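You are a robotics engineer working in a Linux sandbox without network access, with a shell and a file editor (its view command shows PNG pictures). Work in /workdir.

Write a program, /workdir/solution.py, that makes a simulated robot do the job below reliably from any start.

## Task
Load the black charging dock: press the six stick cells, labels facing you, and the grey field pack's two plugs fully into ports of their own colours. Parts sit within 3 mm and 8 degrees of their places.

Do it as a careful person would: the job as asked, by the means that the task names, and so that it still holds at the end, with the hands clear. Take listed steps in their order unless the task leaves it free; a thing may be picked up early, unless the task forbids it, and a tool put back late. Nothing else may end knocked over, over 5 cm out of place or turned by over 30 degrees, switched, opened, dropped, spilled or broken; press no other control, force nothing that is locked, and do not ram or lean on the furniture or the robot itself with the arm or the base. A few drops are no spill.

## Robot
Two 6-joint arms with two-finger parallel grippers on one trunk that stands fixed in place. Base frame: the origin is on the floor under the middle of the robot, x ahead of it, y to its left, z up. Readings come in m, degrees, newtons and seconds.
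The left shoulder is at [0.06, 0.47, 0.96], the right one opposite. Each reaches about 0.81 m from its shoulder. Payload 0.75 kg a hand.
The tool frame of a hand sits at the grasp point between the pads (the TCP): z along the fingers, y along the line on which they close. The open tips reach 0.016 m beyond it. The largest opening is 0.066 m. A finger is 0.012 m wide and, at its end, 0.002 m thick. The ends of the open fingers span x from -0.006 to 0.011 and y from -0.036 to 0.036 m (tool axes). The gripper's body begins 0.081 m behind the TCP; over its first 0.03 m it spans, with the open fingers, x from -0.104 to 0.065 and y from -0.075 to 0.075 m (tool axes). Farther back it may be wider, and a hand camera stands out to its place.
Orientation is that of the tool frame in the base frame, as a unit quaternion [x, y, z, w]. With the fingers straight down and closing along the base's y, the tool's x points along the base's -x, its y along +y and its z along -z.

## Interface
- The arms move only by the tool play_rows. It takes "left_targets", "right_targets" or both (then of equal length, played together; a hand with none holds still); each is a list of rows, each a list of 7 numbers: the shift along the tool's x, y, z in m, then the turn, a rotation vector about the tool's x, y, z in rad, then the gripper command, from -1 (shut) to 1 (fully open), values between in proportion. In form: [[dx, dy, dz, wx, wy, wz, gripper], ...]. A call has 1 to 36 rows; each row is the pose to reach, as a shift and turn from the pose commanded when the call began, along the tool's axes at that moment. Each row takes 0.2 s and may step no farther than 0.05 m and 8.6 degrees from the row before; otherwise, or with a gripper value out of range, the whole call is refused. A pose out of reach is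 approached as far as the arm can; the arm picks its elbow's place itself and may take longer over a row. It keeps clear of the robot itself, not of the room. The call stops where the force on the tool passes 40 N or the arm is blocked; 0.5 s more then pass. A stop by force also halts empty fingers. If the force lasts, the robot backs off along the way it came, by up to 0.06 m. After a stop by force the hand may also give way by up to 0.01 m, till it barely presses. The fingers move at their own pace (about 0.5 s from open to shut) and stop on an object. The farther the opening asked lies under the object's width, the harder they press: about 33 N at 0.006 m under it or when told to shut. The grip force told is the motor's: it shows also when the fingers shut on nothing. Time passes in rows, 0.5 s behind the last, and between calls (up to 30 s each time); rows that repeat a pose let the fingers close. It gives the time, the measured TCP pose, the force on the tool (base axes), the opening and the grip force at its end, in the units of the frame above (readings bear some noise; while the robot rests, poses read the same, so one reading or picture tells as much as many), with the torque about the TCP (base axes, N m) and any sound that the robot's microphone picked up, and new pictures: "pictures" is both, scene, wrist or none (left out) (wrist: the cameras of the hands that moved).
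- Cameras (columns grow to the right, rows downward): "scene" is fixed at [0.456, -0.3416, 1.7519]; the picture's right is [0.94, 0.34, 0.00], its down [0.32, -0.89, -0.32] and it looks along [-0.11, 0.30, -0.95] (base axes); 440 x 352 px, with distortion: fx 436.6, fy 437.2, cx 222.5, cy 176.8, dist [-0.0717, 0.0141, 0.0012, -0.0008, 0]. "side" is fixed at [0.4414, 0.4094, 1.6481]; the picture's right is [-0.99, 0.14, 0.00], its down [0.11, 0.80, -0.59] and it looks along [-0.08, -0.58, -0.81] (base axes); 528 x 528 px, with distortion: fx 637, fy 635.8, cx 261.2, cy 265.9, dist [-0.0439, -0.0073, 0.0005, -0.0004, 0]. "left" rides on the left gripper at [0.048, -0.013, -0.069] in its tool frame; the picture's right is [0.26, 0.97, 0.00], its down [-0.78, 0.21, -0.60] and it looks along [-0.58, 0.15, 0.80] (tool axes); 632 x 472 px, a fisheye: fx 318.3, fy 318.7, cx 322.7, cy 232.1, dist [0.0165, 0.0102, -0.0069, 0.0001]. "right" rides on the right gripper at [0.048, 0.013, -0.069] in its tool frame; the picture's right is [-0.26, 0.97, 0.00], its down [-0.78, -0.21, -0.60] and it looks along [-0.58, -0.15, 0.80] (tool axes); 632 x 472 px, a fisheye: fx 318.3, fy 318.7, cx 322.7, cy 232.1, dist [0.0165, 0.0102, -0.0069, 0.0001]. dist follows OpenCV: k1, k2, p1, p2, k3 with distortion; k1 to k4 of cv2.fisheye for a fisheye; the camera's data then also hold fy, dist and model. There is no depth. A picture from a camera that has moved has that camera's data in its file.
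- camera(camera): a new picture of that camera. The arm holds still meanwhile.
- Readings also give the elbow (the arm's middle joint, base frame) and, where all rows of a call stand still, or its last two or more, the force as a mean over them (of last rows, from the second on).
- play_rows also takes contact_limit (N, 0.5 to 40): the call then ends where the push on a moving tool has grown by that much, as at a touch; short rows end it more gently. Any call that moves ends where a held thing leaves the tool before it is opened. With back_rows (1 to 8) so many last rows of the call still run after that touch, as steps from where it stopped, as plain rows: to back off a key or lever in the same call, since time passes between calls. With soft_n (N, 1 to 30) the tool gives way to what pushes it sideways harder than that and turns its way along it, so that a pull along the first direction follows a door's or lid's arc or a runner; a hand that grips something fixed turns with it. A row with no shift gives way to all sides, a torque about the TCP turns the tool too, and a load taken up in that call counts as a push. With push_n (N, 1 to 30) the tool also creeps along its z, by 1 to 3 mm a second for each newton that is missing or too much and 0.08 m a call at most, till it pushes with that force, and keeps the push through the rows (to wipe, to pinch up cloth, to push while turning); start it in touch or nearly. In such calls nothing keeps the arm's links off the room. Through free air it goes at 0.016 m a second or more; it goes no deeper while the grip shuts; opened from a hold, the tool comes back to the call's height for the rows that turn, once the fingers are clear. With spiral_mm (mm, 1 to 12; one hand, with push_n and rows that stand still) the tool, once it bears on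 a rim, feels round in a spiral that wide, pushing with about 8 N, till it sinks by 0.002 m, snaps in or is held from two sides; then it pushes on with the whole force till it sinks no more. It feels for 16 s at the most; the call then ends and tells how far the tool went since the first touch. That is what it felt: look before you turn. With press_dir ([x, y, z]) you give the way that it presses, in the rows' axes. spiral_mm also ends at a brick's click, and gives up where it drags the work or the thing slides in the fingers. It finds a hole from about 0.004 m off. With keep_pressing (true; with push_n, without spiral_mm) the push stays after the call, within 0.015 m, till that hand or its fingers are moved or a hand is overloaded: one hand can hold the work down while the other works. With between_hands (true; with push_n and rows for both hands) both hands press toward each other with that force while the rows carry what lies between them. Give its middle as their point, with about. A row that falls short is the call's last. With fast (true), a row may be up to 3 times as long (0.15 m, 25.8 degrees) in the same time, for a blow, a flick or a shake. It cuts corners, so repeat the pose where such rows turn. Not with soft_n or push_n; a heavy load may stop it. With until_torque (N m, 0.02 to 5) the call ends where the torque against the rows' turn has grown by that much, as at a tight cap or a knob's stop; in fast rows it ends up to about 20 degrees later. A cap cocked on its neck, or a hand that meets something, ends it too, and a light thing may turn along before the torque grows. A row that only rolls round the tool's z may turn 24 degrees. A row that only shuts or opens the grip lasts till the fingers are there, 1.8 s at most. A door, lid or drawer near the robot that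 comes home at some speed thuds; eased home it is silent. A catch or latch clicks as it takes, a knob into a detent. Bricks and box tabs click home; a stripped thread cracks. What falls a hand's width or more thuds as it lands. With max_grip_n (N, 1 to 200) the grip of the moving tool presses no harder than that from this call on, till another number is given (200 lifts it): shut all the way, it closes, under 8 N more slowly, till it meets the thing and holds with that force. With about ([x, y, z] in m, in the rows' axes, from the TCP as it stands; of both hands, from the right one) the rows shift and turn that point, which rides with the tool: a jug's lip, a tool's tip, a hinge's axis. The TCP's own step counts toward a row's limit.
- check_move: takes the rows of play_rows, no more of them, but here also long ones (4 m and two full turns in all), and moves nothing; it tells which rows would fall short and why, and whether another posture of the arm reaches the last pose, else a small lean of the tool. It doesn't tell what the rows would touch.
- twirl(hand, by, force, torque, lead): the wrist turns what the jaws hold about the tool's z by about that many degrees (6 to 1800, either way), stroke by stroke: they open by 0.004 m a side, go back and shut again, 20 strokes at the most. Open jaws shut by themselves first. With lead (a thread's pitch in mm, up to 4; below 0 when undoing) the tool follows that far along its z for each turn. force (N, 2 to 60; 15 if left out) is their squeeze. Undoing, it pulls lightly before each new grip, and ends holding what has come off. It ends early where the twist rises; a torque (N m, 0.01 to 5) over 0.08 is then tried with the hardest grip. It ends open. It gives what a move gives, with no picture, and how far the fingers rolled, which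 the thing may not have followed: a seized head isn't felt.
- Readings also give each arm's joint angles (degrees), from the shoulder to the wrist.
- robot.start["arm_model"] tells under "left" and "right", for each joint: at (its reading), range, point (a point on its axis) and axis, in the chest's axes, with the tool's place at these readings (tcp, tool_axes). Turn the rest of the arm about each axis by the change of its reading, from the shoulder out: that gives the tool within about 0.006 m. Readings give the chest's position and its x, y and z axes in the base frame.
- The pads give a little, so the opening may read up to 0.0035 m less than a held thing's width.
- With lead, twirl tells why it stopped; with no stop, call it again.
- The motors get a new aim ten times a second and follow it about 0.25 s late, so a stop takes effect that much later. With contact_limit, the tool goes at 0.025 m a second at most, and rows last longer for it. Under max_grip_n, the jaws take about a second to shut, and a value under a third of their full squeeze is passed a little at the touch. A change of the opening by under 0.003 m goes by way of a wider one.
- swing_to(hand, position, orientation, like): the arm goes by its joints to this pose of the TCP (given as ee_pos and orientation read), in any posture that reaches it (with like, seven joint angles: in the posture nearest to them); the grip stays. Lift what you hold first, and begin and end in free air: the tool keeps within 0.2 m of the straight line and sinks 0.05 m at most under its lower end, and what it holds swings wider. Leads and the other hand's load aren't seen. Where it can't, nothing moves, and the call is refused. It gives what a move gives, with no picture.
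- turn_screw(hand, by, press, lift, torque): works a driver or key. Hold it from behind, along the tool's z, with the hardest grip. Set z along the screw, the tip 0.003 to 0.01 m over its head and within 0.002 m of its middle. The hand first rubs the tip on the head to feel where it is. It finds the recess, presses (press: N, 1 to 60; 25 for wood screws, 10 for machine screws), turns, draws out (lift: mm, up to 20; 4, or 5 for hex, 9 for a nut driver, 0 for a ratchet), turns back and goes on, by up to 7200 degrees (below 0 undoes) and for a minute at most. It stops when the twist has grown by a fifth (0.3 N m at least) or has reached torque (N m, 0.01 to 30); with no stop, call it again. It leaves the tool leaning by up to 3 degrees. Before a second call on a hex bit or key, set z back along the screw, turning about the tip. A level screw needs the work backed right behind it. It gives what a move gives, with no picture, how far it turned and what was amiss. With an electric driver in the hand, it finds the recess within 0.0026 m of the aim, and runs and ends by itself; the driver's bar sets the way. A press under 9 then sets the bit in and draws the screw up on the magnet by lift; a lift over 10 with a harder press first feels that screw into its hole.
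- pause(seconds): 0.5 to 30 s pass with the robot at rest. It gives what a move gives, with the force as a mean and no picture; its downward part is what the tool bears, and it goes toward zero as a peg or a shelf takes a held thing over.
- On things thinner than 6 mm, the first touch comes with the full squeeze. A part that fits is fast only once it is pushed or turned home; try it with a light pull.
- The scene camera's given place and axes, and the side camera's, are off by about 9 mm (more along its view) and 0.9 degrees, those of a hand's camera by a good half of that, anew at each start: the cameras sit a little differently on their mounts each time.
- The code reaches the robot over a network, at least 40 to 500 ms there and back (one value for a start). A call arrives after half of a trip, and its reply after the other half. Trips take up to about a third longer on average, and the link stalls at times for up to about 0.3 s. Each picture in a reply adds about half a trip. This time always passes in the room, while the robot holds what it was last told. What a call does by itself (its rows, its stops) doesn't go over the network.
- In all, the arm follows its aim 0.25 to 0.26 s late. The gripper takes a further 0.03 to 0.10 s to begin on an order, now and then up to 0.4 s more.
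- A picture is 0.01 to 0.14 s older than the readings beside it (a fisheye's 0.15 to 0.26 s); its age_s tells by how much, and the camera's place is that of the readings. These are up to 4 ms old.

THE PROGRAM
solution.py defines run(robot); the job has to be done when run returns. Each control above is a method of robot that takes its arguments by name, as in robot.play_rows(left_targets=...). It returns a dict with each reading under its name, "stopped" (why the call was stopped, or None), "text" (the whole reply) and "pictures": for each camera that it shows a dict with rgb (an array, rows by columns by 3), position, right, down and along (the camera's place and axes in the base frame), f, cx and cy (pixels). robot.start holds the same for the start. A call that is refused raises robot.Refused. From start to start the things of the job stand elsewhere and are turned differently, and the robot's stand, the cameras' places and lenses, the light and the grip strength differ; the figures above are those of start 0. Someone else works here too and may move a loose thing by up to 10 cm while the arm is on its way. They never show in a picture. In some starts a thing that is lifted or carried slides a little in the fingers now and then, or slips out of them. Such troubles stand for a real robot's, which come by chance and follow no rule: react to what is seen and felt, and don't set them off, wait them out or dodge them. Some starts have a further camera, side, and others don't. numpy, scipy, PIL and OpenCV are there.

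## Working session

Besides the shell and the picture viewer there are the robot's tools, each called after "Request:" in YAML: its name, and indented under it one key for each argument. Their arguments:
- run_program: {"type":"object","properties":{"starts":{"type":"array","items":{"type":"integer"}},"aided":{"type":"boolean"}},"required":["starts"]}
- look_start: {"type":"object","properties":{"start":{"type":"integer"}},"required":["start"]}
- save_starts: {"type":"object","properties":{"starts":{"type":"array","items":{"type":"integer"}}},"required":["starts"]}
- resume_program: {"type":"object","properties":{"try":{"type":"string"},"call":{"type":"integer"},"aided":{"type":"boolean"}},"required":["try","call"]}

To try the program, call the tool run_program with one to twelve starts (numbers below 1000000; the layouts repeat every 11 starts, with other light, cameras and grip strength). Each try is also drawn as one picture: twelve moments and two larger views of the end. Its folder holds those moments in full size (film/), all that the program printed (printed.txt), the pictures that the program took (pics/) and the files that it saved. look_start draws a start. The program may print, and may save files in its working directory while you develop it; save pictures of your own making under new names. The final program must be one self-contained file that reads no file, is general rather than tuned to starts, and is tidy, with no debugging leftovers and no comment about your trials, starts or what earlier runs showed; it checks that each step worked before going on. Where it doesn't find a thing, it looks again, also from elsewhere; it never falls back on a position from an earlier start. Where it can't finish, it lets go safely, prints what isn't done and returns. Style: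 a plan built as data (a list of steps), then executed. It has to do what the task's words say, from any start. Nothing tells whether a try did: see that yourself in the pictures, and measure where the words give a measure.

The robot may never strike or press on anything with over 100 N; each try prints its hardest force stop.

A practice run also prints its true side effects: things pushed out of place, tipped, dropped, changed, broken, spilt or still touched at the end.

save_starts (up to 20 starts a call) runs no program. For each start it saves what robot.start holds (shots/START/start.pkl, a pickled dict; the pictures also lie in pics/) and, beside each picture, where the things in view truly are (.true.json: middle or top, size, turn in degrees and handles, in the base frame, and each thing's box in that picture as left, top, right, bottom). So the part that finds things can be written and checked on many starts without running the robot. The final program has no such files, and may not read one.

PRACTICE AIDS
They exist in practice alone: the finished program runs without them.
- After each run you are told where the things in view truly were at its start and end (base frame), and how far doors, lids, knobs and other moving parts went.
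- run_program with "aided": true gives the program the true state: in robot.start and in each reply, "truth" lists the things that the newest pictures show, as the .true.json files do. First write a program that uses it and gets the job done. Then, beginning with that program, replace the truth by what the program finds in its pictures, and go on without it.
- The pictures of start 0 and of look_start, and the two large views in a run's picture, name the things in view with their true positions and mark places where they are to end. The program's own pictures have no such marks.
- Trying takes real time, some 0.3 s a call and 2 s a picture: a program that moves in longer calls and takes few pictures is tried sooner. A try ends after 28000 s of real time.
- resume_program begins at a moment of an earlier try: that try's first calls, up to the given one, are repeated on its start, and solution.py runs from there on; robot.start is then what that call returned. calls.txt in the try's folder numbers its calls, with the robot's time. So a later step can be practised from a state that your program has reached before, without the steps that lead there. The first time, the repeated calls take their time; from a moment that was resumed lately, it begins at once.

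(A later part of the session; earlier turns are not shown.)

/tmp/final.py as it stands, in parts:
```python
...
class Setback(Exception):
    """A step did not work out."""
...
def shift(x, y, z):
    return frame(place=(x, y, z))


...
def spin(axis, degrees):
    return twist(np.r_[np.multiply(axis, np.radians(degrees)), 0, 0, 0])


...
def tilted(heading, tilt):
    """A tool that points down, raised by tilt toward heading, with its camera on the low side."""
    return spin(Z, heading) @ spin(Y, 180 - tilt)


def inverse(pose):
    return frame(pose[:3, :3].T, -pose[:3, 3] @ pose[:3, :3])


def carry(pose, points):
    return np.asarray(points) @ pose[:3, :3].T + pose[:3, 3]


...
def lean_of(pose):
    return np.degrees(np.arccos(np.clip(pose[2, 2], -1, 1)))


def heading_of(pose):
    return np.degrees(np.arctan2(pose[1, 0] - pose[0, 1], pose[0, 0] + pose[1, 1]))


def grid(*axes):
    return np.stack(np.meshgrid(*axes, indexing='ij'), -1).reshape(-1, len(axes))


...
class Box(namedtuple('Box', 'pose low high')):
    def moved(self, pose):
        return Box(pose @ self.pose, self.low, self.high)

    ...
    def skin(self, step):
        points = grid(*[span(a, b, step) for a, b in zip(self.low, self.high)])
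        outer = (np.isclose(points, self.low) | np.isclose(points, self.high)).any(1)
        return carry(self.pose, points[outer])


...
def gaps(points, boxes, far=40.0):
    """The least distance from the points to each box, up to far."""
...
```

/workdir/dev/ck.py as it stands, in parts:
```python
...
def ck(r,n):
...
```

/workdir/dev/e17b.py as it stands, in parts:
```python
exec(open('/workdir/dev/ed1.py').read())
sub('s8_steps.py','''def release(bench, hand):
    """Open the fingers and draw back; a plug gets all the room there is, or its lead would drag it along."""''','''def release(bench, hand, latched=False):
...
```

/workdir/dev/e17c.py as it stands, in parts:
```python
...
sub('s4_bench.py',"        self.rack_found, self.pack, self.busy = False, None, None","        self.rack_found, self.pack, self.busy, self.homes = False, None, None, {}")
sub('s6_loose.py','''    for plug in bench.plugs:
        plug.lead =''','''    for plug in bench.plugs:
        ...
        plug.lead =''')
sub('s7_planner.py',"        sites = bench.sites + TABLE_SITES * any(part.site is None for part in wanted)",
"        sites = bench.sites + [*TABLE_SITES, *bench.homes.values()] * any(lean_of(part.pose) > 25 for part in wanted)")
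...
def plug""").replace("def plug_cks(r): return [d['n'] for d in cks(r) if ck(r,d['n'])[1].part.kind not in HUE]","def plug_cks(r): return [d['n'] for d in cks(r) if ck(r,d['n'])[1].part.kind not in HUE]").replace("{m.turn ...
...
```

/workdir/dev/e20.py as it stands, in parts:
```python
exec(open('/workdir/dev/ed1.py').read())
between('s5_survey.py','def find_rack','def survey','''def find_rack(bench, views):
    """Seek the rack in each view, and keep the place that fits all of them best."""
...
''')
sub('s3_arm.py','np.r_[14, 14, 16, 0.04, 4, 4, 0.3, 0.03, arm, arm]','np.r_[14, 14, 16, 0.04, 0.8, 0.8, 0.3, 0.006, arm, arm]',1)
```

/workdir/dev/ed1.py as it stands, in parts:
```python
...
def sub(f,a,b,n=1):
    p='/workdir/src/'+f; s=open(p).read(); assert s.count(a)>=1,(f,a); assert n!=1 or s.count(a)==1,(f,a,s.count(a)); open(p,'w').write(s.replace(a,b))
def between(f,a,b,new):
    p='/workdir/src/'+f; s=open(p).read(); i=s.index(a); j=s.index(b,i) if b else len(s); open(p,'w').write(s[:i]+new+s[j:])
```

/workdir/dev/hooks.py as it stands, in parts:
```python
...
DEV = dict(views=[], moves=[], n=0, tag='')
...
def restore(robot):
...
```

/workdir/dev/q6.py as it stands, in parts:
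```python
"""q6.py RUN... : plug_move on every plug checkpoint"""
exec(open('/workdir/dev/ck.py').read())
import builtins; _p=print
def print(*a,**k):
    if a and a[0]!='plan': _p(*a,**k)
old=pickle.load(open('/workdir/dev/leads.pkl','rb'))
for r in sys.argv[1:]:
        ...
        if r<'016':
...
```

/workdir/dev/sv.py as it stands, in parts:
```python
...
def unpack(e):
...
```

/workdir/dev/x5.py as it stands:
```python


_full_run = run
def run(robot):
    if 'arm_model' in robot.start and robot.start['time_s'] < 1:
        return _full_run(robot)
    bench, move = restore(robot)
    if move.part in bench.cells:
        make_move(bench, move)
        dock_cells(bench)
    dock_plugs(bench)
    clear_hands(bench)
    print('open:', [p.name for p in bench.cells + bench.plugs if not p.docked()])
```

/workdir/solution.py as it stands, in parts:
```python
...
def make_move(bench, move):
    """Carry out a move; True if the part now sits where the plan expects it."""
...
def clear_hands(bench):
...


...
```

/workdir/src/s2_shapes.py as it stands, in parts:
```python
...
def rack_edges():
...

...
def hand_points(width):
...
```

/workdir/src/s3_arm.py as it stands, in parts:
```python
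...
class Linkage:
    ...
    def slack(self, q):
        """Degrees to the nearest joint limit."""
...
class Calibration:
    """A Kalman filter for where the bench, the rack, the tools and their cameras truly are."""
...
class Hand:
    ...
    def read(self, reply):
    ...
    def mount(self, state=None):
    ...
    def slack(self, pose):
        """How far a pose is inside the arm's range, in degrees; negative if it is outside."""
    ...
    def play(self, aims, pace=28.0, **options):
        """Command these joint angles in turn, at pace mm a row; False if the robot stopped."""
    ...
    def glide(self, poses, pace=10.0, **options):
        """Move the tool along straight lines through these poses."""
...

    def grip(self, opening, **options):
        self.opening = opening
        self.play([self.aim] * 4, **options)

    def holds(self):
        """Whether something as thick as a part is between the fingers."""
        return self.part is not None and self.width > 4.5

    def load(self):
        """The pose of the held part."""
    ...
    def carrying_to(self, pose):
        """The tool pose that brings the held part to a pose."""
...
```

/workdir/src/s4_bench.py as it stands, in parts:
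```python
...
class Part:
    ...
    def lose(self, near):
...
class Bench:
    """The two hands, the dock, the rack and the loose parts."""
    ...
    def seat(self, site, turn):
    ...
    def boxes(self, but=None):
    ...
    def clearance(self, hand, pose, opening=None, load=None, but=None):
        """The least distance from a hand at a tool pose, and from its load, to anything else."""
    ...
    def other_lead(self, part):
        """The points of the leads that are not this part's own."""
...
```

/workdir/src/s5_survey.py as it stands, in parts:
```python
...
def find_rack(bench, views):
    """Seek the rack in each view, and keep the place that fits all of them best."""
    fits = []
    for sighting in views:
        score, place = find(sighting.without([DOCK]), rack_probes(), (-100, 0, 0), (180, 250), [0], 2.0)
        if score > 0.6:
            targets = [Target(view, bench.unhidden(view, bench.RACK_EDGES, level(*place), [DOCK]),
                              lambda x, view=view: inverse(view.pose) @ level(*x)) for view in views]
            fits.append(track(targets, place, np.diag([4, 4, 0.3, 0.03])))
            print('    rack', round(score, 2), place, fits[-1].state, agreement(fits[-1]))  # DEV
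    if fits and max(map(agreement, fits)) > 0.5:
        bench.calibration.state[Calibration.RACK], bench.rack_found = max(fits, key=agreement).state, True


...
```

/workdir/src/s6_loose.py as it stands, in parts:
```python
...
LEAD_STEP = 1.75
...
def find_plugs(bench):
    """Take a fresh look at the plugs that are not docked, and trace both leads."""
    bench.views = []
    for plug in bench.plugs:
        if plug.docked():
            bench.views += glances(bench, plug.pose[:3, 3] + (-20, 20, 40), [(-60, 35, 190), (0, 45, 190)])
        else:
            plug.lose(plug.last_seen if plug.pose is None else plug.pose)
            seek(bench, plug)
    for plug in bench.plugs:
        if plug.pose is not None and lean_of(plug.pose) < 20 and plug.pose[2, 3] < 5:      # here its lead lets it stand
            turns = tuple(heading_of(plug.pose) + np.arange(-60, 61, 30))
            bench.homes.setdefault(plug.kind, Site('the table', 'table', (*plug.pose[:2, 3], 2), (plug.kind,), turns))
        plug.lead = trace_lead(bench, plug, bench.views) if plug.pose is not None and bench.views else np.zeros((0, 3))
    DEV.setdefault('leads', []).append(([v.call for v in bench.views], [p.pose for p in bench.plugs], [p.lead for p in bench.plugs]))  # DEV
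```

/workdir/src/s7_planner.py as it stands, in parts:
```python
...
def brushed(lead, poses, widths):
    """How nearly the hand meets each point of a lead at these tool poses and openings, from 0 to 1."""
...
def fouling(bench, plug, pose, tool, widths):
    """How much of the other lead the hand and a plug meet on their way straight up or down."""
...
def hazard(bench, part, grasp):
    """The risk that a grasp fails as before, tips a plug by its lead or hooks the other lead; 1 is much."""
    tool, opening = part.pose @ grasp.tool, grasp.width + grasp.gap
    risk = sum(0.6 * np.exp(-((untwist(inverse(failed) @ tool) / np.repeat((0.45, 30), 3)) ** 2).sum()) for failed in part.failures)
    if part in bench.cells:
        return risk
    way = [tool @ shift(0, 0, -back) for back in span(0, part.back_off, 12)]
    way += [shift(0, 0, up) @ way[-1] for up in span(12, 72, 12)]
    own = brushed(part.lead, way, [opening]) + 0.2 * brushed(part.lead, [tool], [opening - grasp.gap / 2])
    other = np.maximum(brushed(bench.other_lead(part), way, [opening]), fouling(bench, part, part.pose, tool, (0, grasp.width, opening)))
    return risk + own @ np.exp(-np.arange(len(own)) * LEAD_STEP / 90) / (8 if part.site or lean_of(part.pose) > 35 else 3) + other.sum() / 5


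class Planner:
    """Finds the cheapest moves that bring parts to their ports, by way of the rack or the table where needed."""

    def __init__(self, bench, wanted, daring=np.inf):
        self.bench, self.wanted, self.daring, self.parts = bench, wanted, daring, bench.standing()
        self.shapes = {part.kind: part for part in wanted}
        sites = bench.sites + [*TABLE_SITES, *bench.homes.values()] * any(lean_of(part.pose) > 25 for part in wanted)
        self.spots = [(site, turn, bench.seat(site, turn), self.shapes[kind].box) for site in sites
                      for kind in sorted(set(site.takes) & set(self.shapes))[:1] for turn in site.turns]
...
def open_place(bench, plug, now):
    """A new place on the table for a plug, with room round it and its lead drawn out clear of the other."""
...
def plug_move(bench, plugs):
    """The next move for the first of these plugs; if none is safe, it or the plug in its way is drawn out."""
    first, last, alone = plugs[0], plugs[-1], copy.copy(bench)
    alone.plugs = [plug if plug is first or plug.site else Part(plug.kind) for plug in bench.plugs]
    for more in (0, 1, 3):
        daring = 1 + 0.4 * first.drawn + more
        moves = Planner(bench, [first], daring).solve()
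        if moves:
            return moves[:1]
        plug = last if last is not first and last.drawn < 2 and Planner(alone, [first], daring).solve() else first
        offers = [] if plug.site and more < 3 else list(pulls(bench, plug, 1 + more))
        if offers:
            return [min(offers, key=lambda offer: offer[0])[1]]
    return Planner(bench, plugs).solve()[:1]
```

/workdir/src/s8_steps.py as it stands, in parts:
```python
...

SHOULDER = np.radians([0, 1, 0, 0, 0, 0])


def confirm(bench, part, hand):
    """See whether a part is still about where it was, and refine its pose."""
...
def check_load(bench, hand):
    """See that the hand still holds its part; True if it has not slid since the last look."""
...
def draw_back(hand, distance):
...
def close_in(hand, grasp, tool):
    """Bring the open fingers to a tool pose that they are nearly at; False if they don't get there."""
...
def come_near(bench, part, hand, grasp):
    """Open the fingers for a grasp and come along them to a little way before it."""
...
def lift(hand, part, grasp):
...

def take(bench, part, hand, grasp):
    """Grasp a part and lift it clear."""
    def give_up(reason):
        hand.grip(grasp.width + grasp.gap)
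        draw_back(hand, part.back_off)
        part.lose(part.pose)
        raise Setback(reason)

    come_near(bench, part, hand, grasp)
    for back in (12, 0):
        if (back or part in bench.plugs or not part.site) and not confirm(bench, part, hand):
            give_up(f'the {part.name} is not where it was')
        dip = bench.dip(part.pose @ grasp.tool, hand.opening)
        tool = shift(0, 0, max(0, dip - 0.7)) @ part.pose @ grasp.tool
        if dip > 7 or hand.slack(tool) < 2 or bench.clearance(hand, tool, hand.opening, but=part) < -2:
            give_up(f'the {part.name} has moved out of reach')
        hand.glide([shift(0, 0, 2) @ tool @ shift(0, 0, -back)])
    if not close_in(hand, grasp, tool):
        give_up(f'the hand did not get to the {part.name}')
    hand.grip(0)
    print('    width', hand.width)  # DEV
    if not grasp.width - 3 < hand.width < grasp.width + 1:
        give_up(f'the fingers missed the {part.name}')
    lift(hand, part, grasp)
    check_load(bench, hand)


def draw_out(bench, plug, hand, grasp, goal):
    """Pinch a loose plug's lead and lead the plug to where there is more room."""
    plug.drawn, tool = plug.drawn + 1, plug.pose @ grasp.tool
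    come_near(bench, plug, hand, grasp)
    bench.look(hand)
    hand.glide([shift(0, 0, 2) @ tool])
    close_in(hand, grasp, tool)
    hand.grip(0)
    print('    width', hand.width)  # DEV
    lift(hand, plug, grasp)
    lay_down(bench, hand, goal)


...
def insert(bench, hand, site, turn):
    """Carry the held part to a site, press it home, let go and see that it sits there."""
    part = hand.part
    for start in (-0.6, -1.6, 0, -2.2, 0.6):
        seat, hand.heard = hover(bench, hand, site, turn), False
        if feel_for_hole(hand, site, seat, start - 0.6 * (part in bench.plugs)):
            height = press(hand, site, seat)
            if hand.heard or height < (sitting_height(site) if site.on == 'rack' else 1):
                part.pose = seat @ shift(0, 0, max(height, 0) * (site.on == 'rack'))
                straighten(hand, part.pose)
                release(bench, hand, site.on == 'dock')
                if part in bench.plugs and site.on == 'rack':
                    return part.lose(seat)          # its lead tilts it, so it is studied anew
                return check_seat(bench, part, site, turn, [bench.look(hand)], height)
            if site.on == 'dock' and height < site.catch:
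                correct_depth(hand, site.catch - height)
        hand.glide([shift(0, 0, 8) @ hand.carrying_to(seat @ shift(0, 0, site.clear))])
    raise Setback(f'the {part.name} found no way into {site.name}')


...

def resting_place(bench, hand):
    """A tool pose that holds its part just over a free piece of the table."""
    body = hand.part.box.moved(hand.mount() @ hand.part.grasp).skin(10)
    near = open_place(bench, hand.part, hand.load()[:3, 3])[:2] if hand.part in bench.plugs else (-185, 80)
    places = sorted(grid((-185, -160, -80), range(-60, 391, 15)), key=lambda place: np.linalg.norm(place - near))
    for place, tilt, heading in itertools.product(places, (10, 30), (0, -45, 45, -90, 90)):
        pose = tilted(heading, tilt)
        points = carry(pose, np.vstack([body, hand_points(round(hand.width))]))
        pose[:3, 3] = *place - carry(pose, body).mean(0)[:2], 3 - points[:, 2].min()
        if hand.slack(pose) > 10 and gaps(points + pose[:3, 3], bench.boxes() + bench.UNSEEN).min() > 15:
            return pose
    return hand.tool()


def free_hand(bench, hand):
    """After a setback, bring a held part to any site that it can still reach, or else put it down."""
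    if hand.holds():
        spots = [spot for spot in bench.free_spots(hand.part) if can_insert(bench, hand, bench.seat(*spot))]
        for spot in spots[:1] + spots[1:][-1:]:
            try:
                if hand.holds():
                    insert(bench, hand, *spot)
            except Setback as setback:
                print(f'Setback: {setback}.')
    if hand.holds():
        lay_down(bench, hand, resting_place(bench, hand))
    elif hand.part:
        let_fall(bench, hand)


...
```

```bash
cd /workdir && cat > dev/r3.py <<'EOF'
"""r3.py : find_rack on the first survey views of old runs"""
exec(open('/workdir/dev/ck.py').read())
class B:
    RACK_EDGES=rack_edges(); unhidden=Bench.unhidden
import builtins; _p=print
for f in sorted(glob.glob('/workdir/runs/01[6-9]*/log.pkl')):
    D=pickle.load(open(f,'rb')); V=[unpack(e) for e in D['views'][:4] if e['ok']]
    b=B(); b.calibration=Calibration(); b.rack_found=False; out=[]
    print=lambda *a,**k: out.append(a)
    t=time.time(); find_rack(b,V); print=_p
    print(f.split('/')[-2],len(V),b.calibration.state[4:8].round(2),'old end',D['views'][-1]['state'][4:8].round(2),[(o[1],o[3][:2].round(1).tolist(),round(o[4],2)) for o in out],round(time.time()-t),flush=True)
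EOF
python3 dev/r3.py
```

```text
016_start33 4 [-135.68  -13.85   -0.1     0.  ] old end [-135.85  -13.84   -0.36    0.  ] [(np.float32(0.91), [-135.7, -13.8], np.float64(0.69)), (np.float32(0.92), [-135.7, -13.8], np.float64(0.69)), (np.float32(0.85), [-135.7, -13.9], np.float64(0.69))] 1
016_start34 4 [-135.88  -13.59   -0.15   -0.  ] old end [-135.89  -13.83   -0.09    0.  ] [(np.float32(0.67), [-135.9, -13.6], np.float64(0.82)), (np.float32(0.87), [-135.9, -13.6], np.float64(0.83)), (np.float32(0.87), [-135.9, -13.6], np.float64(0.83)), (np.float32(0.88), [-135.9, -13.6], np.float64(0.83))] 1
016_start36 4 [-135.68  -13.9    -0.44    0.  ] old end [-135.79  -13.95   -0.35    0.  ] [(np.float32(0.91), [-135.7, -13.9], np.float64(0.73)), (np.float32(0.87), [-135.7, -13.9], np.float64(0.73)), (np.float32(0.78), [-135.7, -13.9], np.float64(0.73))] 1
016_start39 4 [-135.93  -13.65    0.18   -0.  ] old end [-135.91  -13.73   -0.15    0.  ] [(np.float32(0.6), [-135.9, -13.7], np.float64(0.77)), (np.float32(0.71), [-135.9, -13.7], np.float64(0.77)), (np.float32(0.87), [-135.9, -13.7], np.float64(0.77)), (np.float32(0.82), [-135.9, -13.7], np.float64(0.77))] 1
016_start40 4 [-135.69  -13.8    -0.55    0.  ] old end [-135.79  -13.89   -0.27    0.  ] [(np.float32(0.77), [-135.7, -13.8], np.float64(0.83)), (np.float32(0.89), [-135.7, -13.8], np.float64(0.83)), (np.float32(0.92), [-135.7, -13.8], np.float64(0.83)), (np.float32(0.92), [-135.7, -13.8], np.float64(0.83))] 2
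016_start42 4 [-135.68  -14.01   -0.17    0.  ] old end [-135.8   -13.81   -0.35    0.  ] [(np.float32(0.91), [-135.7, -14.0], np.float64(0.69)), (np.float32(0.87), [-135.7, -14.0], np.float64(0.69)), (np.float32(0.86), [-135.7, -14.0], np.float64(0.69))] 2
017_start46 4 [-135.73  -13.87   -0.46    0.  ] old end [-135.74  -13.87   -0.13    0.  ] [(np.float32(0.6), [-135.7, -13.9], np.float64(0.75)), (np.float32(0.82), [-135.7, -13.9], np.float64(0.75)), (np.float32(0.85), [-135.7, -13.9], np.float64(0.75)), (np.float32(0.86), [-135.7, -13.9], np.float64(0.75))] 2
017_start47 4 [-135.77  -13.89   -0.43    0.  ] old end [-135.89  -13.78   -0.39    0.  ] [(np.float32(0.65), [-135.8, -13.9], np.float64(0.76)), (np.float32(0.94), [-135.8, -13.9], np.float64(0.76)), (np.float32(0.89), [-135.8, -13.9], np.float64(0.76)), (np.float32(0.82), [-135.8, -13.9], np.float64(0.76))] 2
017_start49 4 [-135.69  -13.95   -0.6     0.  ] old end [-135.83  -14.03   -0.57    0.  ] [(np.float32(0.92), [-135.7, -13.9], np.float64(0.69)), (np.float32(0.87), [-135.7, -13.9], np.float64(0.7)), (np.float32(0.83), [-135.7, -13.9], np.float64(0.7))] 1
017_start52 4 [-135.66  -13.98   -0.25    0.  ] old end [-135.68  -14.09   -0.56    0.  ] [(np.float32(0.61), [-135.7, -14.0], np.float64(0.66)), (np.float32(0.87), [-135.7, -14.0], np.float64(0.65)), (np.float32(0.9), [-135.6, -14.0], np.float64(0.65)), (np.float32(0.77), [-135.7, -14.0], np.float64(0.65))] 2
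017_start53 4 [-135.66  -13.98   -0.1     0.  ] old end [-135.86  -13.71   -0.31    0.  ] [(np.float32(0.89), [-135.7, -14.0], np.float64(0.64)), (np.float32(0.86), [-135.7, -14.0], np.float64(0.64)), (np.float32(0.84), [-135.7, -14.0], np.float64(0.64))] 1
017_start54 4 [-135.41  -13.92   -0.33    0.  ] old end [-136.02  -13.79   -0.28   -0.  ] [(np.float32(0.85), [-135.4, -13.9], np.float64(0.57)), (np.float32(0.78), [-135.4, -13.9], np.float64(0.57)), (np.float32(0.8), [-135.4, -13.9], np.float64(0.58))] 1
018_start55 4 [-135.72  -13.82   -0.52    0.  ] old end [-135.71  -13.94   -0.44    0.  ] [(np.float32(0.62), [-135.7, -13.8], np.float64(0.75)), (np.float32(0.94), [-135.7, -13.8], np.float64(0.75)), (np.float32(0.93), [-135.7, -13.8], np.float64(0.75)), (np.float32(0.88), [-135.7, -13.8], np.float64(0.75))] 2
018_start56 4 [-136.03  -13.75   -0.32   -0.  ] old end [-135.82  -13.93   -0.08    0.  ] [(np.float32(0.88), [-136.0, -13.8], np.float64(0.78)), (np.float32(0.86), [-136.0, -13.8], np.float64(0.78)), (np.float32(0.89), [-136.0, -13.8], np.float64(0.78))] 1
018_start58 4 [-135.6   -13.85   -0.19    0.  ] old end [-135.8   -13.83   -0.46    0.  ] [(np.float32(0.67), [-135.6, -13.8], np.float64(0.77)), (np.float32(0.94), [-135.6, -13.9], np.float64(0.77)), (np.float32(0.95), [-135.6, -13.8], np.float64(0.77)), (np.float32(0.85), [-135.6, -13.9], np.float64(0.77))] 1
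018_start59 4 [-135.58  -13.88   -0.39    0.  ] old end [-135.63  -13.92   -0.26    0.  ] [(np.float32(0.89), [-135.6, -13.9], np.float64(0.71)), (np.float32(0.88), [-135.6, -13.9], np.float64(0.72)), (np.float32(0.83), [-135.6, -13.9], np.float64(0.71))] 1
018_start61 4 [-136.08  -13.57    0.15   -0.  ] old end [-135.86  -13.75   -0.15    0.  ] [(np.float32(0.72), [-136.1, -13.6], np.float64(0.77)), (np.float32(0.73), [-136.1, -13.6], np.float64(0.77)), (np.float32(0.94), [-136.1, -13.6], np.float64(0.77)), (np.float32(0.9), [-136.1, -13.6], np.float64(0.77))] 2
018_start62 4 [-135.84  -13.72   -0.53    0.  ] old end [-135.74  -13.83   -0.35    0.  ] [(np.float32(0.82), [-135.8, -13.7], np.float64(0.79)), (np.float32(0.85), [-135.9, -13.7], np.float64(0.79)), (np.float32(0.84), [-135.9, -13.7], np.float64(0.79))] 2
019_start65 4 [-135.58  -13.82   -0.37    0.  ] old end [-135.92  -13.89   -0.26    0.  ] [(np.float32(0.63), [-135.6, -13.8], np.float64(0.73)), (np.float32(0.94), [-135.6, -13.8], np.float64(0.73)), (np.float32(0.88), [-135.6, -13.8], np.float64(0.73)), (np.float32(0.83), [-135.6, -13.8], np.float64(0.73))] 2
019_start66 4 [-135.62  -13.85   -0.38    0.  ] old end [-135.84  -13.92   -0.35    0.  ] [(np.float32(0.92), [-135.6, -13.9], np.float64(0.72)), (np.float32(0.94), [-135.6, -13.9], np.float64(0.7)), (np.float32(0.83), [-135.6, -13.9], np.float64(0.72))] 1
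019_start69 4 [-135.65  -13.92   -0.41    0.  ] old end [-135.9   -13.76   -0.46    0.  ] [(np.float32(0.66), [-135.7, -13.9], np.float64(0.74)), (np.float32(0.92), [-135.7, -13.9], np.float64(0.73)), (np.float32(0.91), [-135.7, -13.9], np.float64(0.74)), (np.float32(0.82), [-135.7, -13.9], np.float64(0.73))] 2
019_start70 4 [-135.58  -14.13   -0.46    0.  ] old end [-135.59  -13.87   -0.27    0.  ] [(np.float32(0.91), [-135.6, -14.1], np.float64(0.73)), (np.float32(0.87), [-135.6, -14.1], np.float64(0.73)), (np.float32(0.87), [-135.6, -14.1], np.float64(0.73))] 1
019_start77 4 [-135.52  -13.95   -0.59    0.  ] old end [-135.73  -13.87   -0.46    0.  ] [(np.float32(0.61), [-135.5, -14.0], np.float64(0.75)), (np.float32(0.95), [-135.5, -14.0], np.float64(0.74)), (np.float32(0.92), [-135.5, -14.0], np.float64(0.75)), (np.float32(0.85), [-135.5, -14.0], np.float64(0.75))] 2
019_start80 4 [-135.9   -13.93   -0.37    0.  ] old end [-132.65  -14.15   -0.53    0.01] [(np.float32(0.77), [-135.9, -13.9], np.float64(0.73)), (np.float32(0.75), [-135.9, -13.9], np.float64(0.73)), (np.float32(0.68), [-135.9, -13.9], np.float64(0.73))] 2
```

```bash
cd /workdir && cat > dev/e21.py <<'EOF'
exec(open('/workdir/dev/ed1.py').read())
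sub('s5_survey.py','max(map(agreement, fits)) > 0.5','max(map(agreement, fits)) > 0.45',1)
# landings
sub('s8_steps.py','''SHOULDER = np.radians([0, 1, 0, 0, 0, 0])
''','''SHOULDER = np.radians([0, 1, 0, 0, 0, 0])
LANDINGS = (-0.6, -1.6, 0.2, -2.3, 1.0, -1.1, 1.9, -3.1, 2.8, -0.2, 3.6)        # mm ahead of a hole, in the order tried
''',1)
sub('s8_steps.py','for start in (-0.6, -1.6, 0, -2.2, 0.6):','for start in LANDINGS:',1)
# soft closing
sub('s3_arm.py','''    def holds(self):''','''    def shut(self):
        """Close the fingers gently, and squeeze only once they have met something."""
        self.opening = 0
        self.play([self.aim] * 7, max_grip_n=6)
        print('    soft width', self.width, self.reply[self.name + '_grip_force'], self.reply['time_s'])  # DEV
        self.play([self.aim] * 3, max_grip_n=200)

    def holds(self):''',1)
sub('s3_arm.py','''    def grip(self, opening, **options):
        self.opening = opening
        self.play([self.aim] * 4, **options)
''','''    def grip(self, opening):
        self.opening = opening
        self.play([self.aim] * 4)
''',1)
sub('s8_steps.py','hand.grip(0)','hand.shut()',2)
sub('s8_steps.py',"print('    width', hand.width)  # DEV","print('    width', hand.width, hand.reply[hand.name + '_grip_force'], hand.reply['time_s'])  # DEV",2)
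# hazard
sub('s7_planner.py','risk = sum(0.6 * np.exp(','risk = sum(np.exp(',1)
between('s7_planner.py','''    other = np.maximum(brushed(bench.other_lead(part), way''','class Planner','''    lead = bench.other_lead(part)
    other = np.maximum(brushed(lead, way, [opening]), fouling(bench, part, part.pose, tool, (0, grasp.width, opening)))
    other[np.abs(carry(inverse(tool), lead)[:, 1]) > opening / 2 + 6] /= 4      # there it is only pushed aside
    firm = part.site or lean_of(part.pose) > 35
    return risk + own @ np.exp(-np.arange(len(own)) * LEAD_STEP / 90) / (8 if firm else 3) + other.sum() / 5


''')
sub('s7_planner.py','for more in (0, 1, 3):','for more in (0, 1, 3, 9):',1)
# take
between('s8_steps.py','def take(','def draw_out','''def free_grasp(bench, part, hand, grasp, planned):
    """The tool pose for a grasp, turned as the part now lies or else as planned; None if neither is free."""
    exact = part.pose @ grasp.tool
    for tool in (exact, shift(*carry(exact, grasp.pad) - carry(planned, grasp.pad)) @ planned):
        dip = bench.dip(tool, hand.opening)
        tool = shift(0, 0, max(0, dip - 0.7)) @ tool
        if dip < 7 and hand.slack(tool) > 2 and bench.clearance(hand, tool, hand.opening, but=part) > -2:
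            return tool
    return None


def take(bench, part, hand, grasp):
    """Grasp a part and lift it clear."""
    def give_up(reason):
        hand.grip(grasp.width + grasp.gap)
        draw_back(hand, part.back_off)
        part.lose(part.pose)
        raise Setback(reason)

    planned = part.pose @ grasp.tool
    come_near(bench, part, hand, grasp)
    for back in (12, 0):
        if (back or part in bench.plugs or not part.site) and not confirm(bench, part, hand):
            give_up(f'the {part.name} is not where it was')
        tool = free_grasp(bench, part, hand, grasp, planned)
        if tool is None:
            give_up(f'the {part.name} has moved out of reach')
        hand.glide([shift(0, 0, 2) @ tool @ shift(0, 0, -back)])
    if not close_in(hand, grasp, tool):
        give_up(f'the hand did not get to the {part.name}')
    hand.shut()
    print('    width', hand.width, hand.reply[hand.name + '_grip_force'], hand.reply['time_s'])  # DEV
    if not grasp.width - 3 < hand.width < grasp.width + 1:
        give_up(f'the fingers missed the {part.name}')
    lift(hand, part, grasp)
    check_load(bench, hand)


''')
# resting place
between('s8_steps.py','def resting_place','def free_hand','''def resting_place(bench, hand):
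    """A tool pose that holds its part just over the table: about as it first stood, or else on a free piece."""
    body = hand.part.box.moved(hand.mount() @ hand.part.grasp).skin(10)
    points, home = np.vstack([body, hand_points(round(hand.width))]), bench.homes.get(hand.part.kind)
    for swing, turn in itertools.product((0, -15, 15, -30, 30, -45, 45), home.turns if home else ()):
        pose = hand.carrying_to(bench.seat(home, turn)) @ shift(*hand.pad) @ spin(Y, swing) @ shift(*-hand.pad)
        pose[2, 3] += 2 - carry(pose, points)[:, 2].min()
        if hand.slack(pose) > 6 and bench.clearance(hand, pose) > 1:
            return pose
    near = open_place(bench, hand.part, hand.load()[:3, 3])[:2] if hand.part in bench.plugs else (-185, 80)
    places = sorted(grid((-185, -160, -80), range(-60, 391, 15)), key=lambda place: np.linalg.norm(place - near))
    for place, tilt, heading in itertools.product(places, (10, 30), (0, -45, 45, -90, 90)):
        pose = tilted(heading, tilt)
        pose[:3, 3] = *place - carry(pose, body).mean(0)[:2], 3 - carry(pose, points)[:, 2].min()
        if hand.slack(pose) > 10 and gaps(carry(pose, points), bench.boxes() + bench.UNSEEN).min() > 15:
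            return pose
    return hand.tool()


''')
sub('s6_loose.py','tuple(heading_of(plug.pose) + np.arange(-60, 61, 30))','tuple(heading_of(plug.pose) + np.array((0, -30, 30, -60, 60)))',1)
EOF
python3 dev/e21.py && grep -n "grip(" src/*.py && (time python3 dev/q6.py 019_start65 019_start66 > /tmp/q6a.txt 2>&1 &  time python3 dev/q6.py 017_start46 017_start47 017_start49 017_start52 017_start53 017_start54 019_start69 019_start70 019_start77 019_start80 > /tmp/q6b.txt 2>&1; wait); cat /tmp/q6a.txt /tmp/q6b.txt
```

```text
src/s3_arm.py:220:    def grip(self, opening):
src/s8_steps.py:76:        hand.grip(grasp.width + grasp.gap)
src/s8_steps.py:192:    hand.grip(max(hand.width, 5.5) + gap)
019_start65 322 [('y', [-97, 240, 0], 1), ('w', [-97, 275, -1], 3)] 2 ['y l s270 t45 d10 g24>wide spare ,0 hz0.56']
019_start65 384 [('y', [-103, 254, 1], 17), ('w', [-128, 330, 1], 73)] 11 ['PULL y l s=14 at [-101.  243.   43.] z[-0.1 -0.8 -0.6] to [-184.  262.   46.] hz0.04']
019_start65 455 [('y', [-119, 267, 0], 11), ('w', [-126, 325, 2], 74)] 8 ['PULL y r s=70 at [-133.  239.   54.] z[-0.1  0.8 -0.6] to [-161.  255.   56.] hz0.37']
019_start65 497 [('y', [-152, 263, 3], 26), ('w', [-125, 321, 1], 72)] 24 ['y l s180 t50 d10 g24>table,115 hz1.56']
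019_start65 541 [('y', [-148, 261, 2], 18), ('w', [-125, 320, 2], 72)] 9 ['PULL y r s=84 at [-166.  245.   55.] z[-0.1  0.8 -0.6] to [-165.  263.   58.] hz0.59']
019_start65 584 [('y', [-191, 265, 2], 40), ('w', [-131, 328, 1], 68)] 10 ['y l s270 t50 d10 g10>wide spare ,0 hz1.25']
019_start65 663 [('y', [-180, 314, 6], 78), ('w', [-131, 330, 1], 69)] 35 ['y l s270 t55 d15 g10>table,115 hz2.48']
019_start65 704 [('y', [-185, 311, 7], 81), ('w', [-130, 329, 0], 64)] 38 ['PULL w l s=38 at [-123.  279.   24.] z[ 0.1  0.1 -1. ] to [-182.  339.   35.] hz1.68']
019_start65 751 [('y', [-186, 310, 7], 82), ('w', [-131, 330, 0], 65)] 39 ['PULL w l s=42 at [-125.  278.   24.] z[ 0.2  0.1 -1. ] to [-184.  338.   35.] hz1.79']
019_start65 787 [('y', [-187, 309, 7], 82), ('w', [-130, 329, 0], 62)] 40 ['PULL w l s=38 at [-123.  280.   25.] z[ 0.1  0.1 -1. ] to [-182.  340.   35.] hz1.63']
019_start65 828 [('y', [-187, 308, 7], 83), ('w', [-131, 329, 1], 63)] 23 ['y l s270 t55 d15 g10>table,115 hz2.21']
019_start66 324 [('y', [-97, 240, -1], 0), ('w', [-97, 273, -1], 3)] 3 ['y r s0 t40 d10 g10>wide spare ,0 hz0.00']
019_start66 527 [('y', [-145, 245, 9], 91), ('w', [-81, 232, 1], 64)] 25 ['PULL y l s=52 at [-97. 288.  13.] z[ 0.5 -0.2 -0.9] to [-143.  290.   35.] hz0.30']
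019_start66 565 [('y', [-145, 238, 8], 91), ('w', [-82, 232, 1], 63)] 24 ['PULL y l s=46 at [-107.  287.   13.] z[ 0.5 -0.2 -0.9] to [-151.  306.   35.] hz0.40']
019_start66 625 [('y', [-105, 266, 2], 72), ('w', [-81, 231, 1], 64)] 12 ['y l s180 t40 d10 g10>table,92 hz0.64']
019_start66 834 [('y', [-102, 244, 16], 95)] 12 ['PULL y l s=32 at [-74. 291.  21.] z[ 0.1 -0.8 -0.6] to [-164.  295.   35.] hz0.15']
019_start66 875 [('y', [-135, 253, 6], 92), ('w', [-108, 251, 2], 61)] 22 ['PULL y l s=52 at [-132.  298.   30.] z[-0.1 -0.2 -1. ] to [-168.  288.   35.] hz0.04']
019_start66 912 [('y', [-151, 254, 6], 90), ('w', [-107, 252, 3], 77)] 15 ['PULL y l s=56 at [-150.  299.   30.] z[-0.1 -0.2 -1. ] to [-172.  289.   35.] hz0.03']
019_start66 949 [('y', [-202, 245, 3], 90), ('w', [-110, 261, 2], 74)] 22 ['PULL y l s=52 at [-164.  271.   30.] z[-0.2  0.  -1. ] to [-159.  298.   35.] hz0.00']
019_start66 986 [('y', [-166, 260, 6], 90), ('w', [-110, 259, 3], 74)] 24 ['PULL y l s=56 at [-156.  305.   33.] z[-0.1 -0.1 -1. ] to [-171.  318.   35.] hz0.00']
017_start46 325 [('y', [-266, 172, -14], 55), ('w', [-95, 245, 3], 38)] 8 ['y l s270 t45 d10 g6>yellow port,0 hz0.00']
017_start46 388 [('w', [-95, 244, 3], 56)] 17 ['PULL w l s=14 at [-89. 214.  24.] z[ 0.1 -0.2 -1. ] to [-151.  300.   35.] hz0.03']
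017_start46 420 [('w', [-129, 312, 0], 27)] 10 ['w l s90 t40 d10 g24>white port,180 hz0.50']
017_start47 310 [('y', [-97, 240, 0], 0), ('w', [-95, 274, -1], 2)] 2 ['y r s0 t30 d10 g10>wide spare ,0 hz0.00']
017_start47 370 [('y', [-136, 181, 20], 21), ('w', [-99, 275, 0], 6)] 2 ['y r s0 t55 d10 g10>yellow port,0 hz0.00']
017_start47 450 [('w', [-113, 319, 6], 89)] 8 ['PULL w l s=28 at [-71. 299.  19.] z[ 0.1 -0.8 -0.6] to [-123.  325.   35.] hz0.07']
017_start47 491 [('w', [-151, 326, 1], 65)] 5 ['w l s180 t55 d10 g10>narrow spar,180 hz0.06']
017_start47 583 [('w', [-136, 267, 6], 90)] 7 ['w l s90 t50 d10 g10>narrow spar,180 hz0.35']
017_start47 691 [('w', [-135, 215, 20], 19)] 1 ['w r s180 t50 d10 g10>white port,180 hz0.32']
017_start49 411 [('y', [-228, 177, -18], 12), ('w', [-112, 287, 0], 24)] 6 ['y l s0 t30 d10 g10>wide spare ,0 hz0.01']
017_start49 467 [('y', [-136, 182, 20], 18), ('w', [-112, 287, -1], 13)] 2 ['y r s0 t50 d10 g10>yellow port,0 hz0.64']
017_start49 530 [('w', [-111, 285, 3], 49)] 13 ['PULL w l s=21 at [-89. 261.  32.] z[ 0.3 -0.4 -0.9] to [-169.  332.   37.] hz0.01']
017_start49 585 [('w', [-135, 336, 3], 73)] 13 ['w r s180 t62 d15 g10>narrow spar,180 hz0.20']
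017_start49 663 [('w', [-136, 216, 19], 7)] 2 ['w l s90 t50 d10 g24>white port,180 hz0.05']
017_start52 293 [('y', [-68, 198, 1], 32), ('w', [-201, 196, 0], 14)] 4 ['y r s180 t40 d10 g24>wide spare ,180 hz0.00']
017_start52 353 [('y', [-136, 181, 20], 18), ('w', [-200, 195, 0], 15)] 11 ['PULL y r s=14 at [-144.  193.   60.] z[-0.6  0.5 -0.6] to [-191.  318.   45.] hz0.00']
017_start52 436 [('y', [-50, 148, 0], 9)] 4 ['y r s180 t10 d10 g10>wide spare ,0 hz0.02']
017_start52 489 [('y', [-136, 182, 17], 1)] 2 ['y r s0 t50 d10 g10>yellow port,0 hz0.00']
017_start53 316 [('y', [-96, 240, 0], 0), ('w', [-47, 180, 0], 1)] 2 ['y l s0 t30 d10 g10>wide spare ,0 hz0.83']
017_start53 367 [('y', [-137, 182, 19], 16), ('w', [-47, 180, 0], 0)] 1 ['y r s0 t55 d10 g10>yellow port,0 hz0.00']
017_start53 481 [('w', [-47, 172, 4], 62)] 11 ['PULL w l s=49 at [-59. 135.  16.] z[ 0.4 -0.3 -0.9] to [-176.  298.   35.] hz0.00']
017_start53 537 [('w', [-148, 271, 12], 111)] 6 ['w l s0 t90 d12 g10>table,180 hz1.11']
017_start53 565 [('w', [-139, 262, 6], 96)] 15 ['PULL w l s=52 at [-161.  248.   25.] z[-0.1 -0.2 -1. ] to [-166.  314.   35.] hz0.01']
017_start53 597 [('w', [-151, 296, 1], 71)] 13 ['w l s0 t55 d10 g10>white port,0 hz0.42']
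017_start53 633 [('w', [-149, 316, 3], 75)] 9 ['w r s0 t45 d15 g10>white port,0 hz1.24']
017_start54 309 [('y', [-97, 241, 0], 1), ('w', [-97, 274, -1], 2)] 2 ['y l s270 t45 d10 g24>wide spare ,0 hz0.53']
017_start54 381 [('y', [-84, 244, 2], 23), ('w', [-131, 330, 1], 78)] 2 ['y l s0 t15 d10 g10>wide spare ,0 hz0.00']
017_start54 439 [('y', [-136, 182, 17], 0), ('w', [-131, 330, 1], 78)] 1 ['y r s0 t55 d10 g10>yellow port,0 hz0.00']
017_start54 494 [('w', [-121, 311, 2], 78)] 4 ['w l s0 t90 d12 g10>table,180 hz0.00']
017_start54 530 [('w', [-178, 310, 5], 91)] 9 ['w l s0 t55 d15 g10>white port,0 hz0.00']
019_start69 334 [('y', [-97, 241, 0], 0), ('w', [-95, 274, -1], 1)] 2 ['y r s0 t30 d10 g10>wide spare ,0 hz0.00']
019_start69 413 [('y', [-136, 182, 20], 19), ('w', [-97, 274, 0], 4)] 1 ['y r s0 t55 d10 g10>yellow port,0 hz0.00']
019_start69 480 [('w', [-76, 227, 7], 31)] 4 ['w l s90 t45 d10 g10>narrow spar,180 hz0.37']
019_start69 536 [('w', [-136, 216, 17], 2)] 1 ['w r s180 t55 d10 g10>white port,180 hz0.00']
019_start70 377 [('y', [-97, 240, 0], 5), ('w', [-97, 273, -1], 1)] 3 ['y l s0 t50 d10 g10>yellow port,0 hz0.00']
019_start70 435 [('w', [-92, 255, 1], 64)] 17 ['w l s0 t55 d10 g10>white port,0 hz0.76']
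019_start70 467 [('w', [-92, 262, 4], 89)] 7 ['w l s180 t90 d12 g10>table,0 hz0.48']
019_start70 503 [('w', [-171, 273, 3], 91)] 10 ['w l s180 t62 d15 g10>white port,180 hz0.37']
019_start77 315 [('y', [-97, 240, 0], 0), ('w', [-97, 274, -1], 3)] 2 ['y r s0 t40 d10 g10>wide spare ,0 hz0.00']
019_start77 378 [('y', [-136, 182, 20], 19), ('w', [-95, 273, 0], 11)] 0 ['y r s0 t55 d10 g10>yellow port,0 hz0.00']
019_start77 461 [('w', [-69, 224, 5], 19)] 3 ['w r s180 t45 d10 g10>narrow spar,180 hz0.37']
019_start77 510 [('w', [-130, 218, 24], 69)] 5 ['w l s0 t90 d12 g10>table,180 hz0.00']
019_start77 546 [('w', [-177, 315, 3], 64)] 16 ['w l s270 t40 d10 g10>narrow spar,0 hz0.25']
019_start77 607 [('w', [-135, 216, 17], 3)] 1 ['w l s0 t55 d10 g10>white port,0 hz0.00']
019_start80 509 [('y', [-96, 240, -1], 0), ('w', [-94, 273, -1], 1)] 2 ['y r s0 t30 d10 g10>wide spare ,0 hz0.00']
019_start80 598 [('y', [-135, 181, 20], 20), ('w', [-59, 272, 4], 91)] 1 ['y r s0 t55 d10 g10>yellow port,0 hz0.00']
019_start80 709 [('w', [-24, 243, 6], 87)] 11 ['PULL w l s=84 at [-84. 229.  15.] z[ 0.5 -0.  -0.9] to [-132.  291.   35.] hz0.00']
019_start80 758 [('w', [-103, 259, 3], 89)] 4 ['w l s0 t110 d14 g10>table,180 hz0.51']
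019_start80 813 [('w', [-161, 306, 2], 89)] 6 ['w l s180 t90 d12 g10>table,0 hz0.03']
019_start80 856 [('w', [-171, 324, 1], 84)] 11 ['w l s180 t55 d15 g10>narrow spar,180 hz0.60']
019_start80 1021 [('w', [-135, 216, 16], 2)] 1 ['w r s180 t55 d10 g24>white port,180 hz0.11']
real	4m58.127s
user	4m21.321s
sys	0m22.390s

real	6m36.945s
user	6m3.757s
sys	0m14.395s
```

```bash
cd /workdir && sed -n 80,120p dev/hooks.py; cat mk.sh; grep '^==' runs/019_start70/dev.txt | head -3; cat > dev/x7.py <<'EOF'


def run(robot):
    bench, move = restore(robot)
    make_move(bench, move)
    clear_hands(bench)
    for l in _LOG:
        if 'width' in l or 'seated' in l or '!!' in l: _b.print(l)
EOF
./mk.sh dev/x7.py && python3 -c "import ast;ast.parse(open('/workdir/solution.py').read())"
```

```text
        def persistent_load(self, k):
            return robot if k == 'robot' else None if k == 'none' else globals()[k[4:]]
    bench, move = U(io.BytesIO(d['data'])).load()
    bench.views = []; bench.__dict__.setdefault('homes', {})
    for part in bench.cells + bench.plugs:
        part.edges, part.box, part.pinches, part.probes = SHAPES[part.kind]
        part.__dict__.setdefault('lead', np.zeros((0, 3))); part.__dict__.setdefault('drawn', 0); part.back_off = 30 if part.kind in HUE else 70; part.failures = [f for f in part.failures if isinstance(f, np.ndarray)]
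        if part.last_seen is not None and part.last_seen.ndim == 1: part.last_seen = None
    new = {s.name: s for s in PLUG_SITES}; bench.sites = [new.get(s.name, s) for s in bench.sites]
    for p in bench.plugs: p.site = p.site and new[p.site.name]
    if isinstance(move, Move): move = move._replace(site=new.get(move.site.name, move.site))
    return bench, move
def restore(robot):
    import glob
    ee = np.array([robot.start[n + '_ee_pos'] for n in ('right', 'left')]) * 1000
    best = None
    for f in sorted(glob.glob('/workdir/runs/*/ck2.pkl')):
        for d in pickle.load(open(f, 'rb')):
            miss = np.abs(d['ee'] - ee).sum()
            if best is None or miss < best[0] - 1e-6: best = miss, f, d
    print('restored', round(best[0], 2), best[1], best[2]['n']); DEV['n'] = best[2]['n']
    return load_checkpoint(best[2], robot)
#!/bin/sh
# mk.sh [experiment file] : development build
cd /workdir; cat src/s*.py $1 dev/hooks.py > solution.py; python3 -c "import solution"
==  red cell the red port 3 call 34 right side 0 tilt 45 7.0 10 hazard 0 t 88.7
==  blue cell the blue port 5 call 67 right side 0 tilt 50 7.0 10 hazard 0 t 226.7
==  red cell the red port 6 call 97 left side 270 tilt 50 7.0 10 hazard 0 t 167.0
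```

Request:
resume_program:
  try: "019_start70"
  call: 34
  aided: true

```text
start 70: the program ran to its end; ended at 210 s after 36 calls; force stops 0; side effects: none; picture: runs/020_start70/film.png
truly, at the start (base frame, m): stick cell middle [0.385, -0.044, 0.906], turned 90.0 degrees; stick cell middle [0.385, 0.02, 0.906], turned -90.0 degrees; stick cell middle [0.385, -0.076, 0.906], turned -90.0 degrees; stick cell middle [0.385, -0.14, 0.906], turned -90.0 degrees; stick cell middle [0.385, -0.012, 0.906], turned 0.0 degrees; stick cell middle [0.385, -0.108, 0.906], turned 0.0 degrees; field pack plug middle [0.425, 0.114, 0.883], turned -75.0 degrees; balance plug middle [0.423, 0.147, 0.879], turned -143.0 degrees; balance lead middle [0.404, 0.169, 0.89]; field pack lead middle [0.436, 0.116, 0.893]; spinner middle [0.46, -0.345, 0.998], turned -90.0 degrees; cracked airscrew middle [0.46, -0.345, 0.971], turned -65.0 degrees; field pack middle [0.515, 0.18, 0.882], turned -164.0 degrees; nut driver middle [0.605, -0.03, 0.877], turned 180.0 degrees; new airscrew middle [0.45, -0.48, 0.89], turned 0.0 degrees; speed controller board middle [0.64, -0.16, 0.882], turned -90.0 degrees
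truly, at the end (base frame, m): stick cell middle [0.385, -0.044, 0.906], turned 90.0 degrees; stick cell middle [0.385, 0.02, 0.906], turned -90.0 degrees; stick cell middle [0.385, -0.076, 0.906], turned -90.0 degrees; stick cell middle [0.521, -0.078, 0.92], turned -89.0 degrees; stick cell middle [0.385, -0.012, 0.906], turned 0.0 degrees; stick cell middle [0.385, -0.108, 0.906], turned 0.0 degrees; field pack plug middle [0.425, 0.114, 0.883], turned -75.0 degrees; balance plug middle [0.423, 0.147, 0.879], turned -143.0 degrees; spinner middle [0.46, -0.345, 0.998], turned -90.0 degrees; cracked airscrew middle [0.46, -0.345, 0.971], turned -65.0 degrees; new airscrew middle [0.45, -0.48, 0.89], turned 0.0 degrees; scrap tray middle [0.455, -0.577, 0.88], turned -90.0 degrees; balance lead middle [0.404, 0.169, 0.89]; flight battery middle [0.608, 0.429, 0.883], turned -91.0 degrees; field pack lead middle [0.436, 0.116, 0.893]; field pack middle [0.515, 0.18, 0.882], turned -164.0 degrees
truly, parts that move: tape measure hook slides from 0 (shut) to 50 (open) mm: -0 at the start, -0 to -0 on the way, -0 at the end; pitch stick turns from 0 (shut) to 27 (open) degrees: -0 at the start, -0 to -0 on the way, -0 at the end; roll gimbal turns from 0 (shut) to 25 (open) degrees: 0 at the start, 0 to 0 on the way, 0 at the end
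restored 2.9 /workdir/runs/019_start70/ck2.pkl 34
    soft width 11.799999999999999 3.9 158.9
    width 10.9 22.7 160.3
  !! c62 play_rows None ['heard: snap']
    seated red cell the red port 3 0.88 [-0.21  0.14  0.05] 0.9
calls 70 views 5 cpu 4 MB 129
```

```bash
cd /workdir && ./mk.sh dev/x5.py && rm -rf old/src_021 && cp -r src old/src_021 && grep -c "def shut" solution.py && tail -n 5 dev/x5.py
```

```text
1
        make_move(bench, move)
        dock_cells(bench)
    dock_plugs(bench)
    clear_hands(bench)
    print('open:', [p.name for p in bench.cells + bench.plugs if not p.docked()])
```

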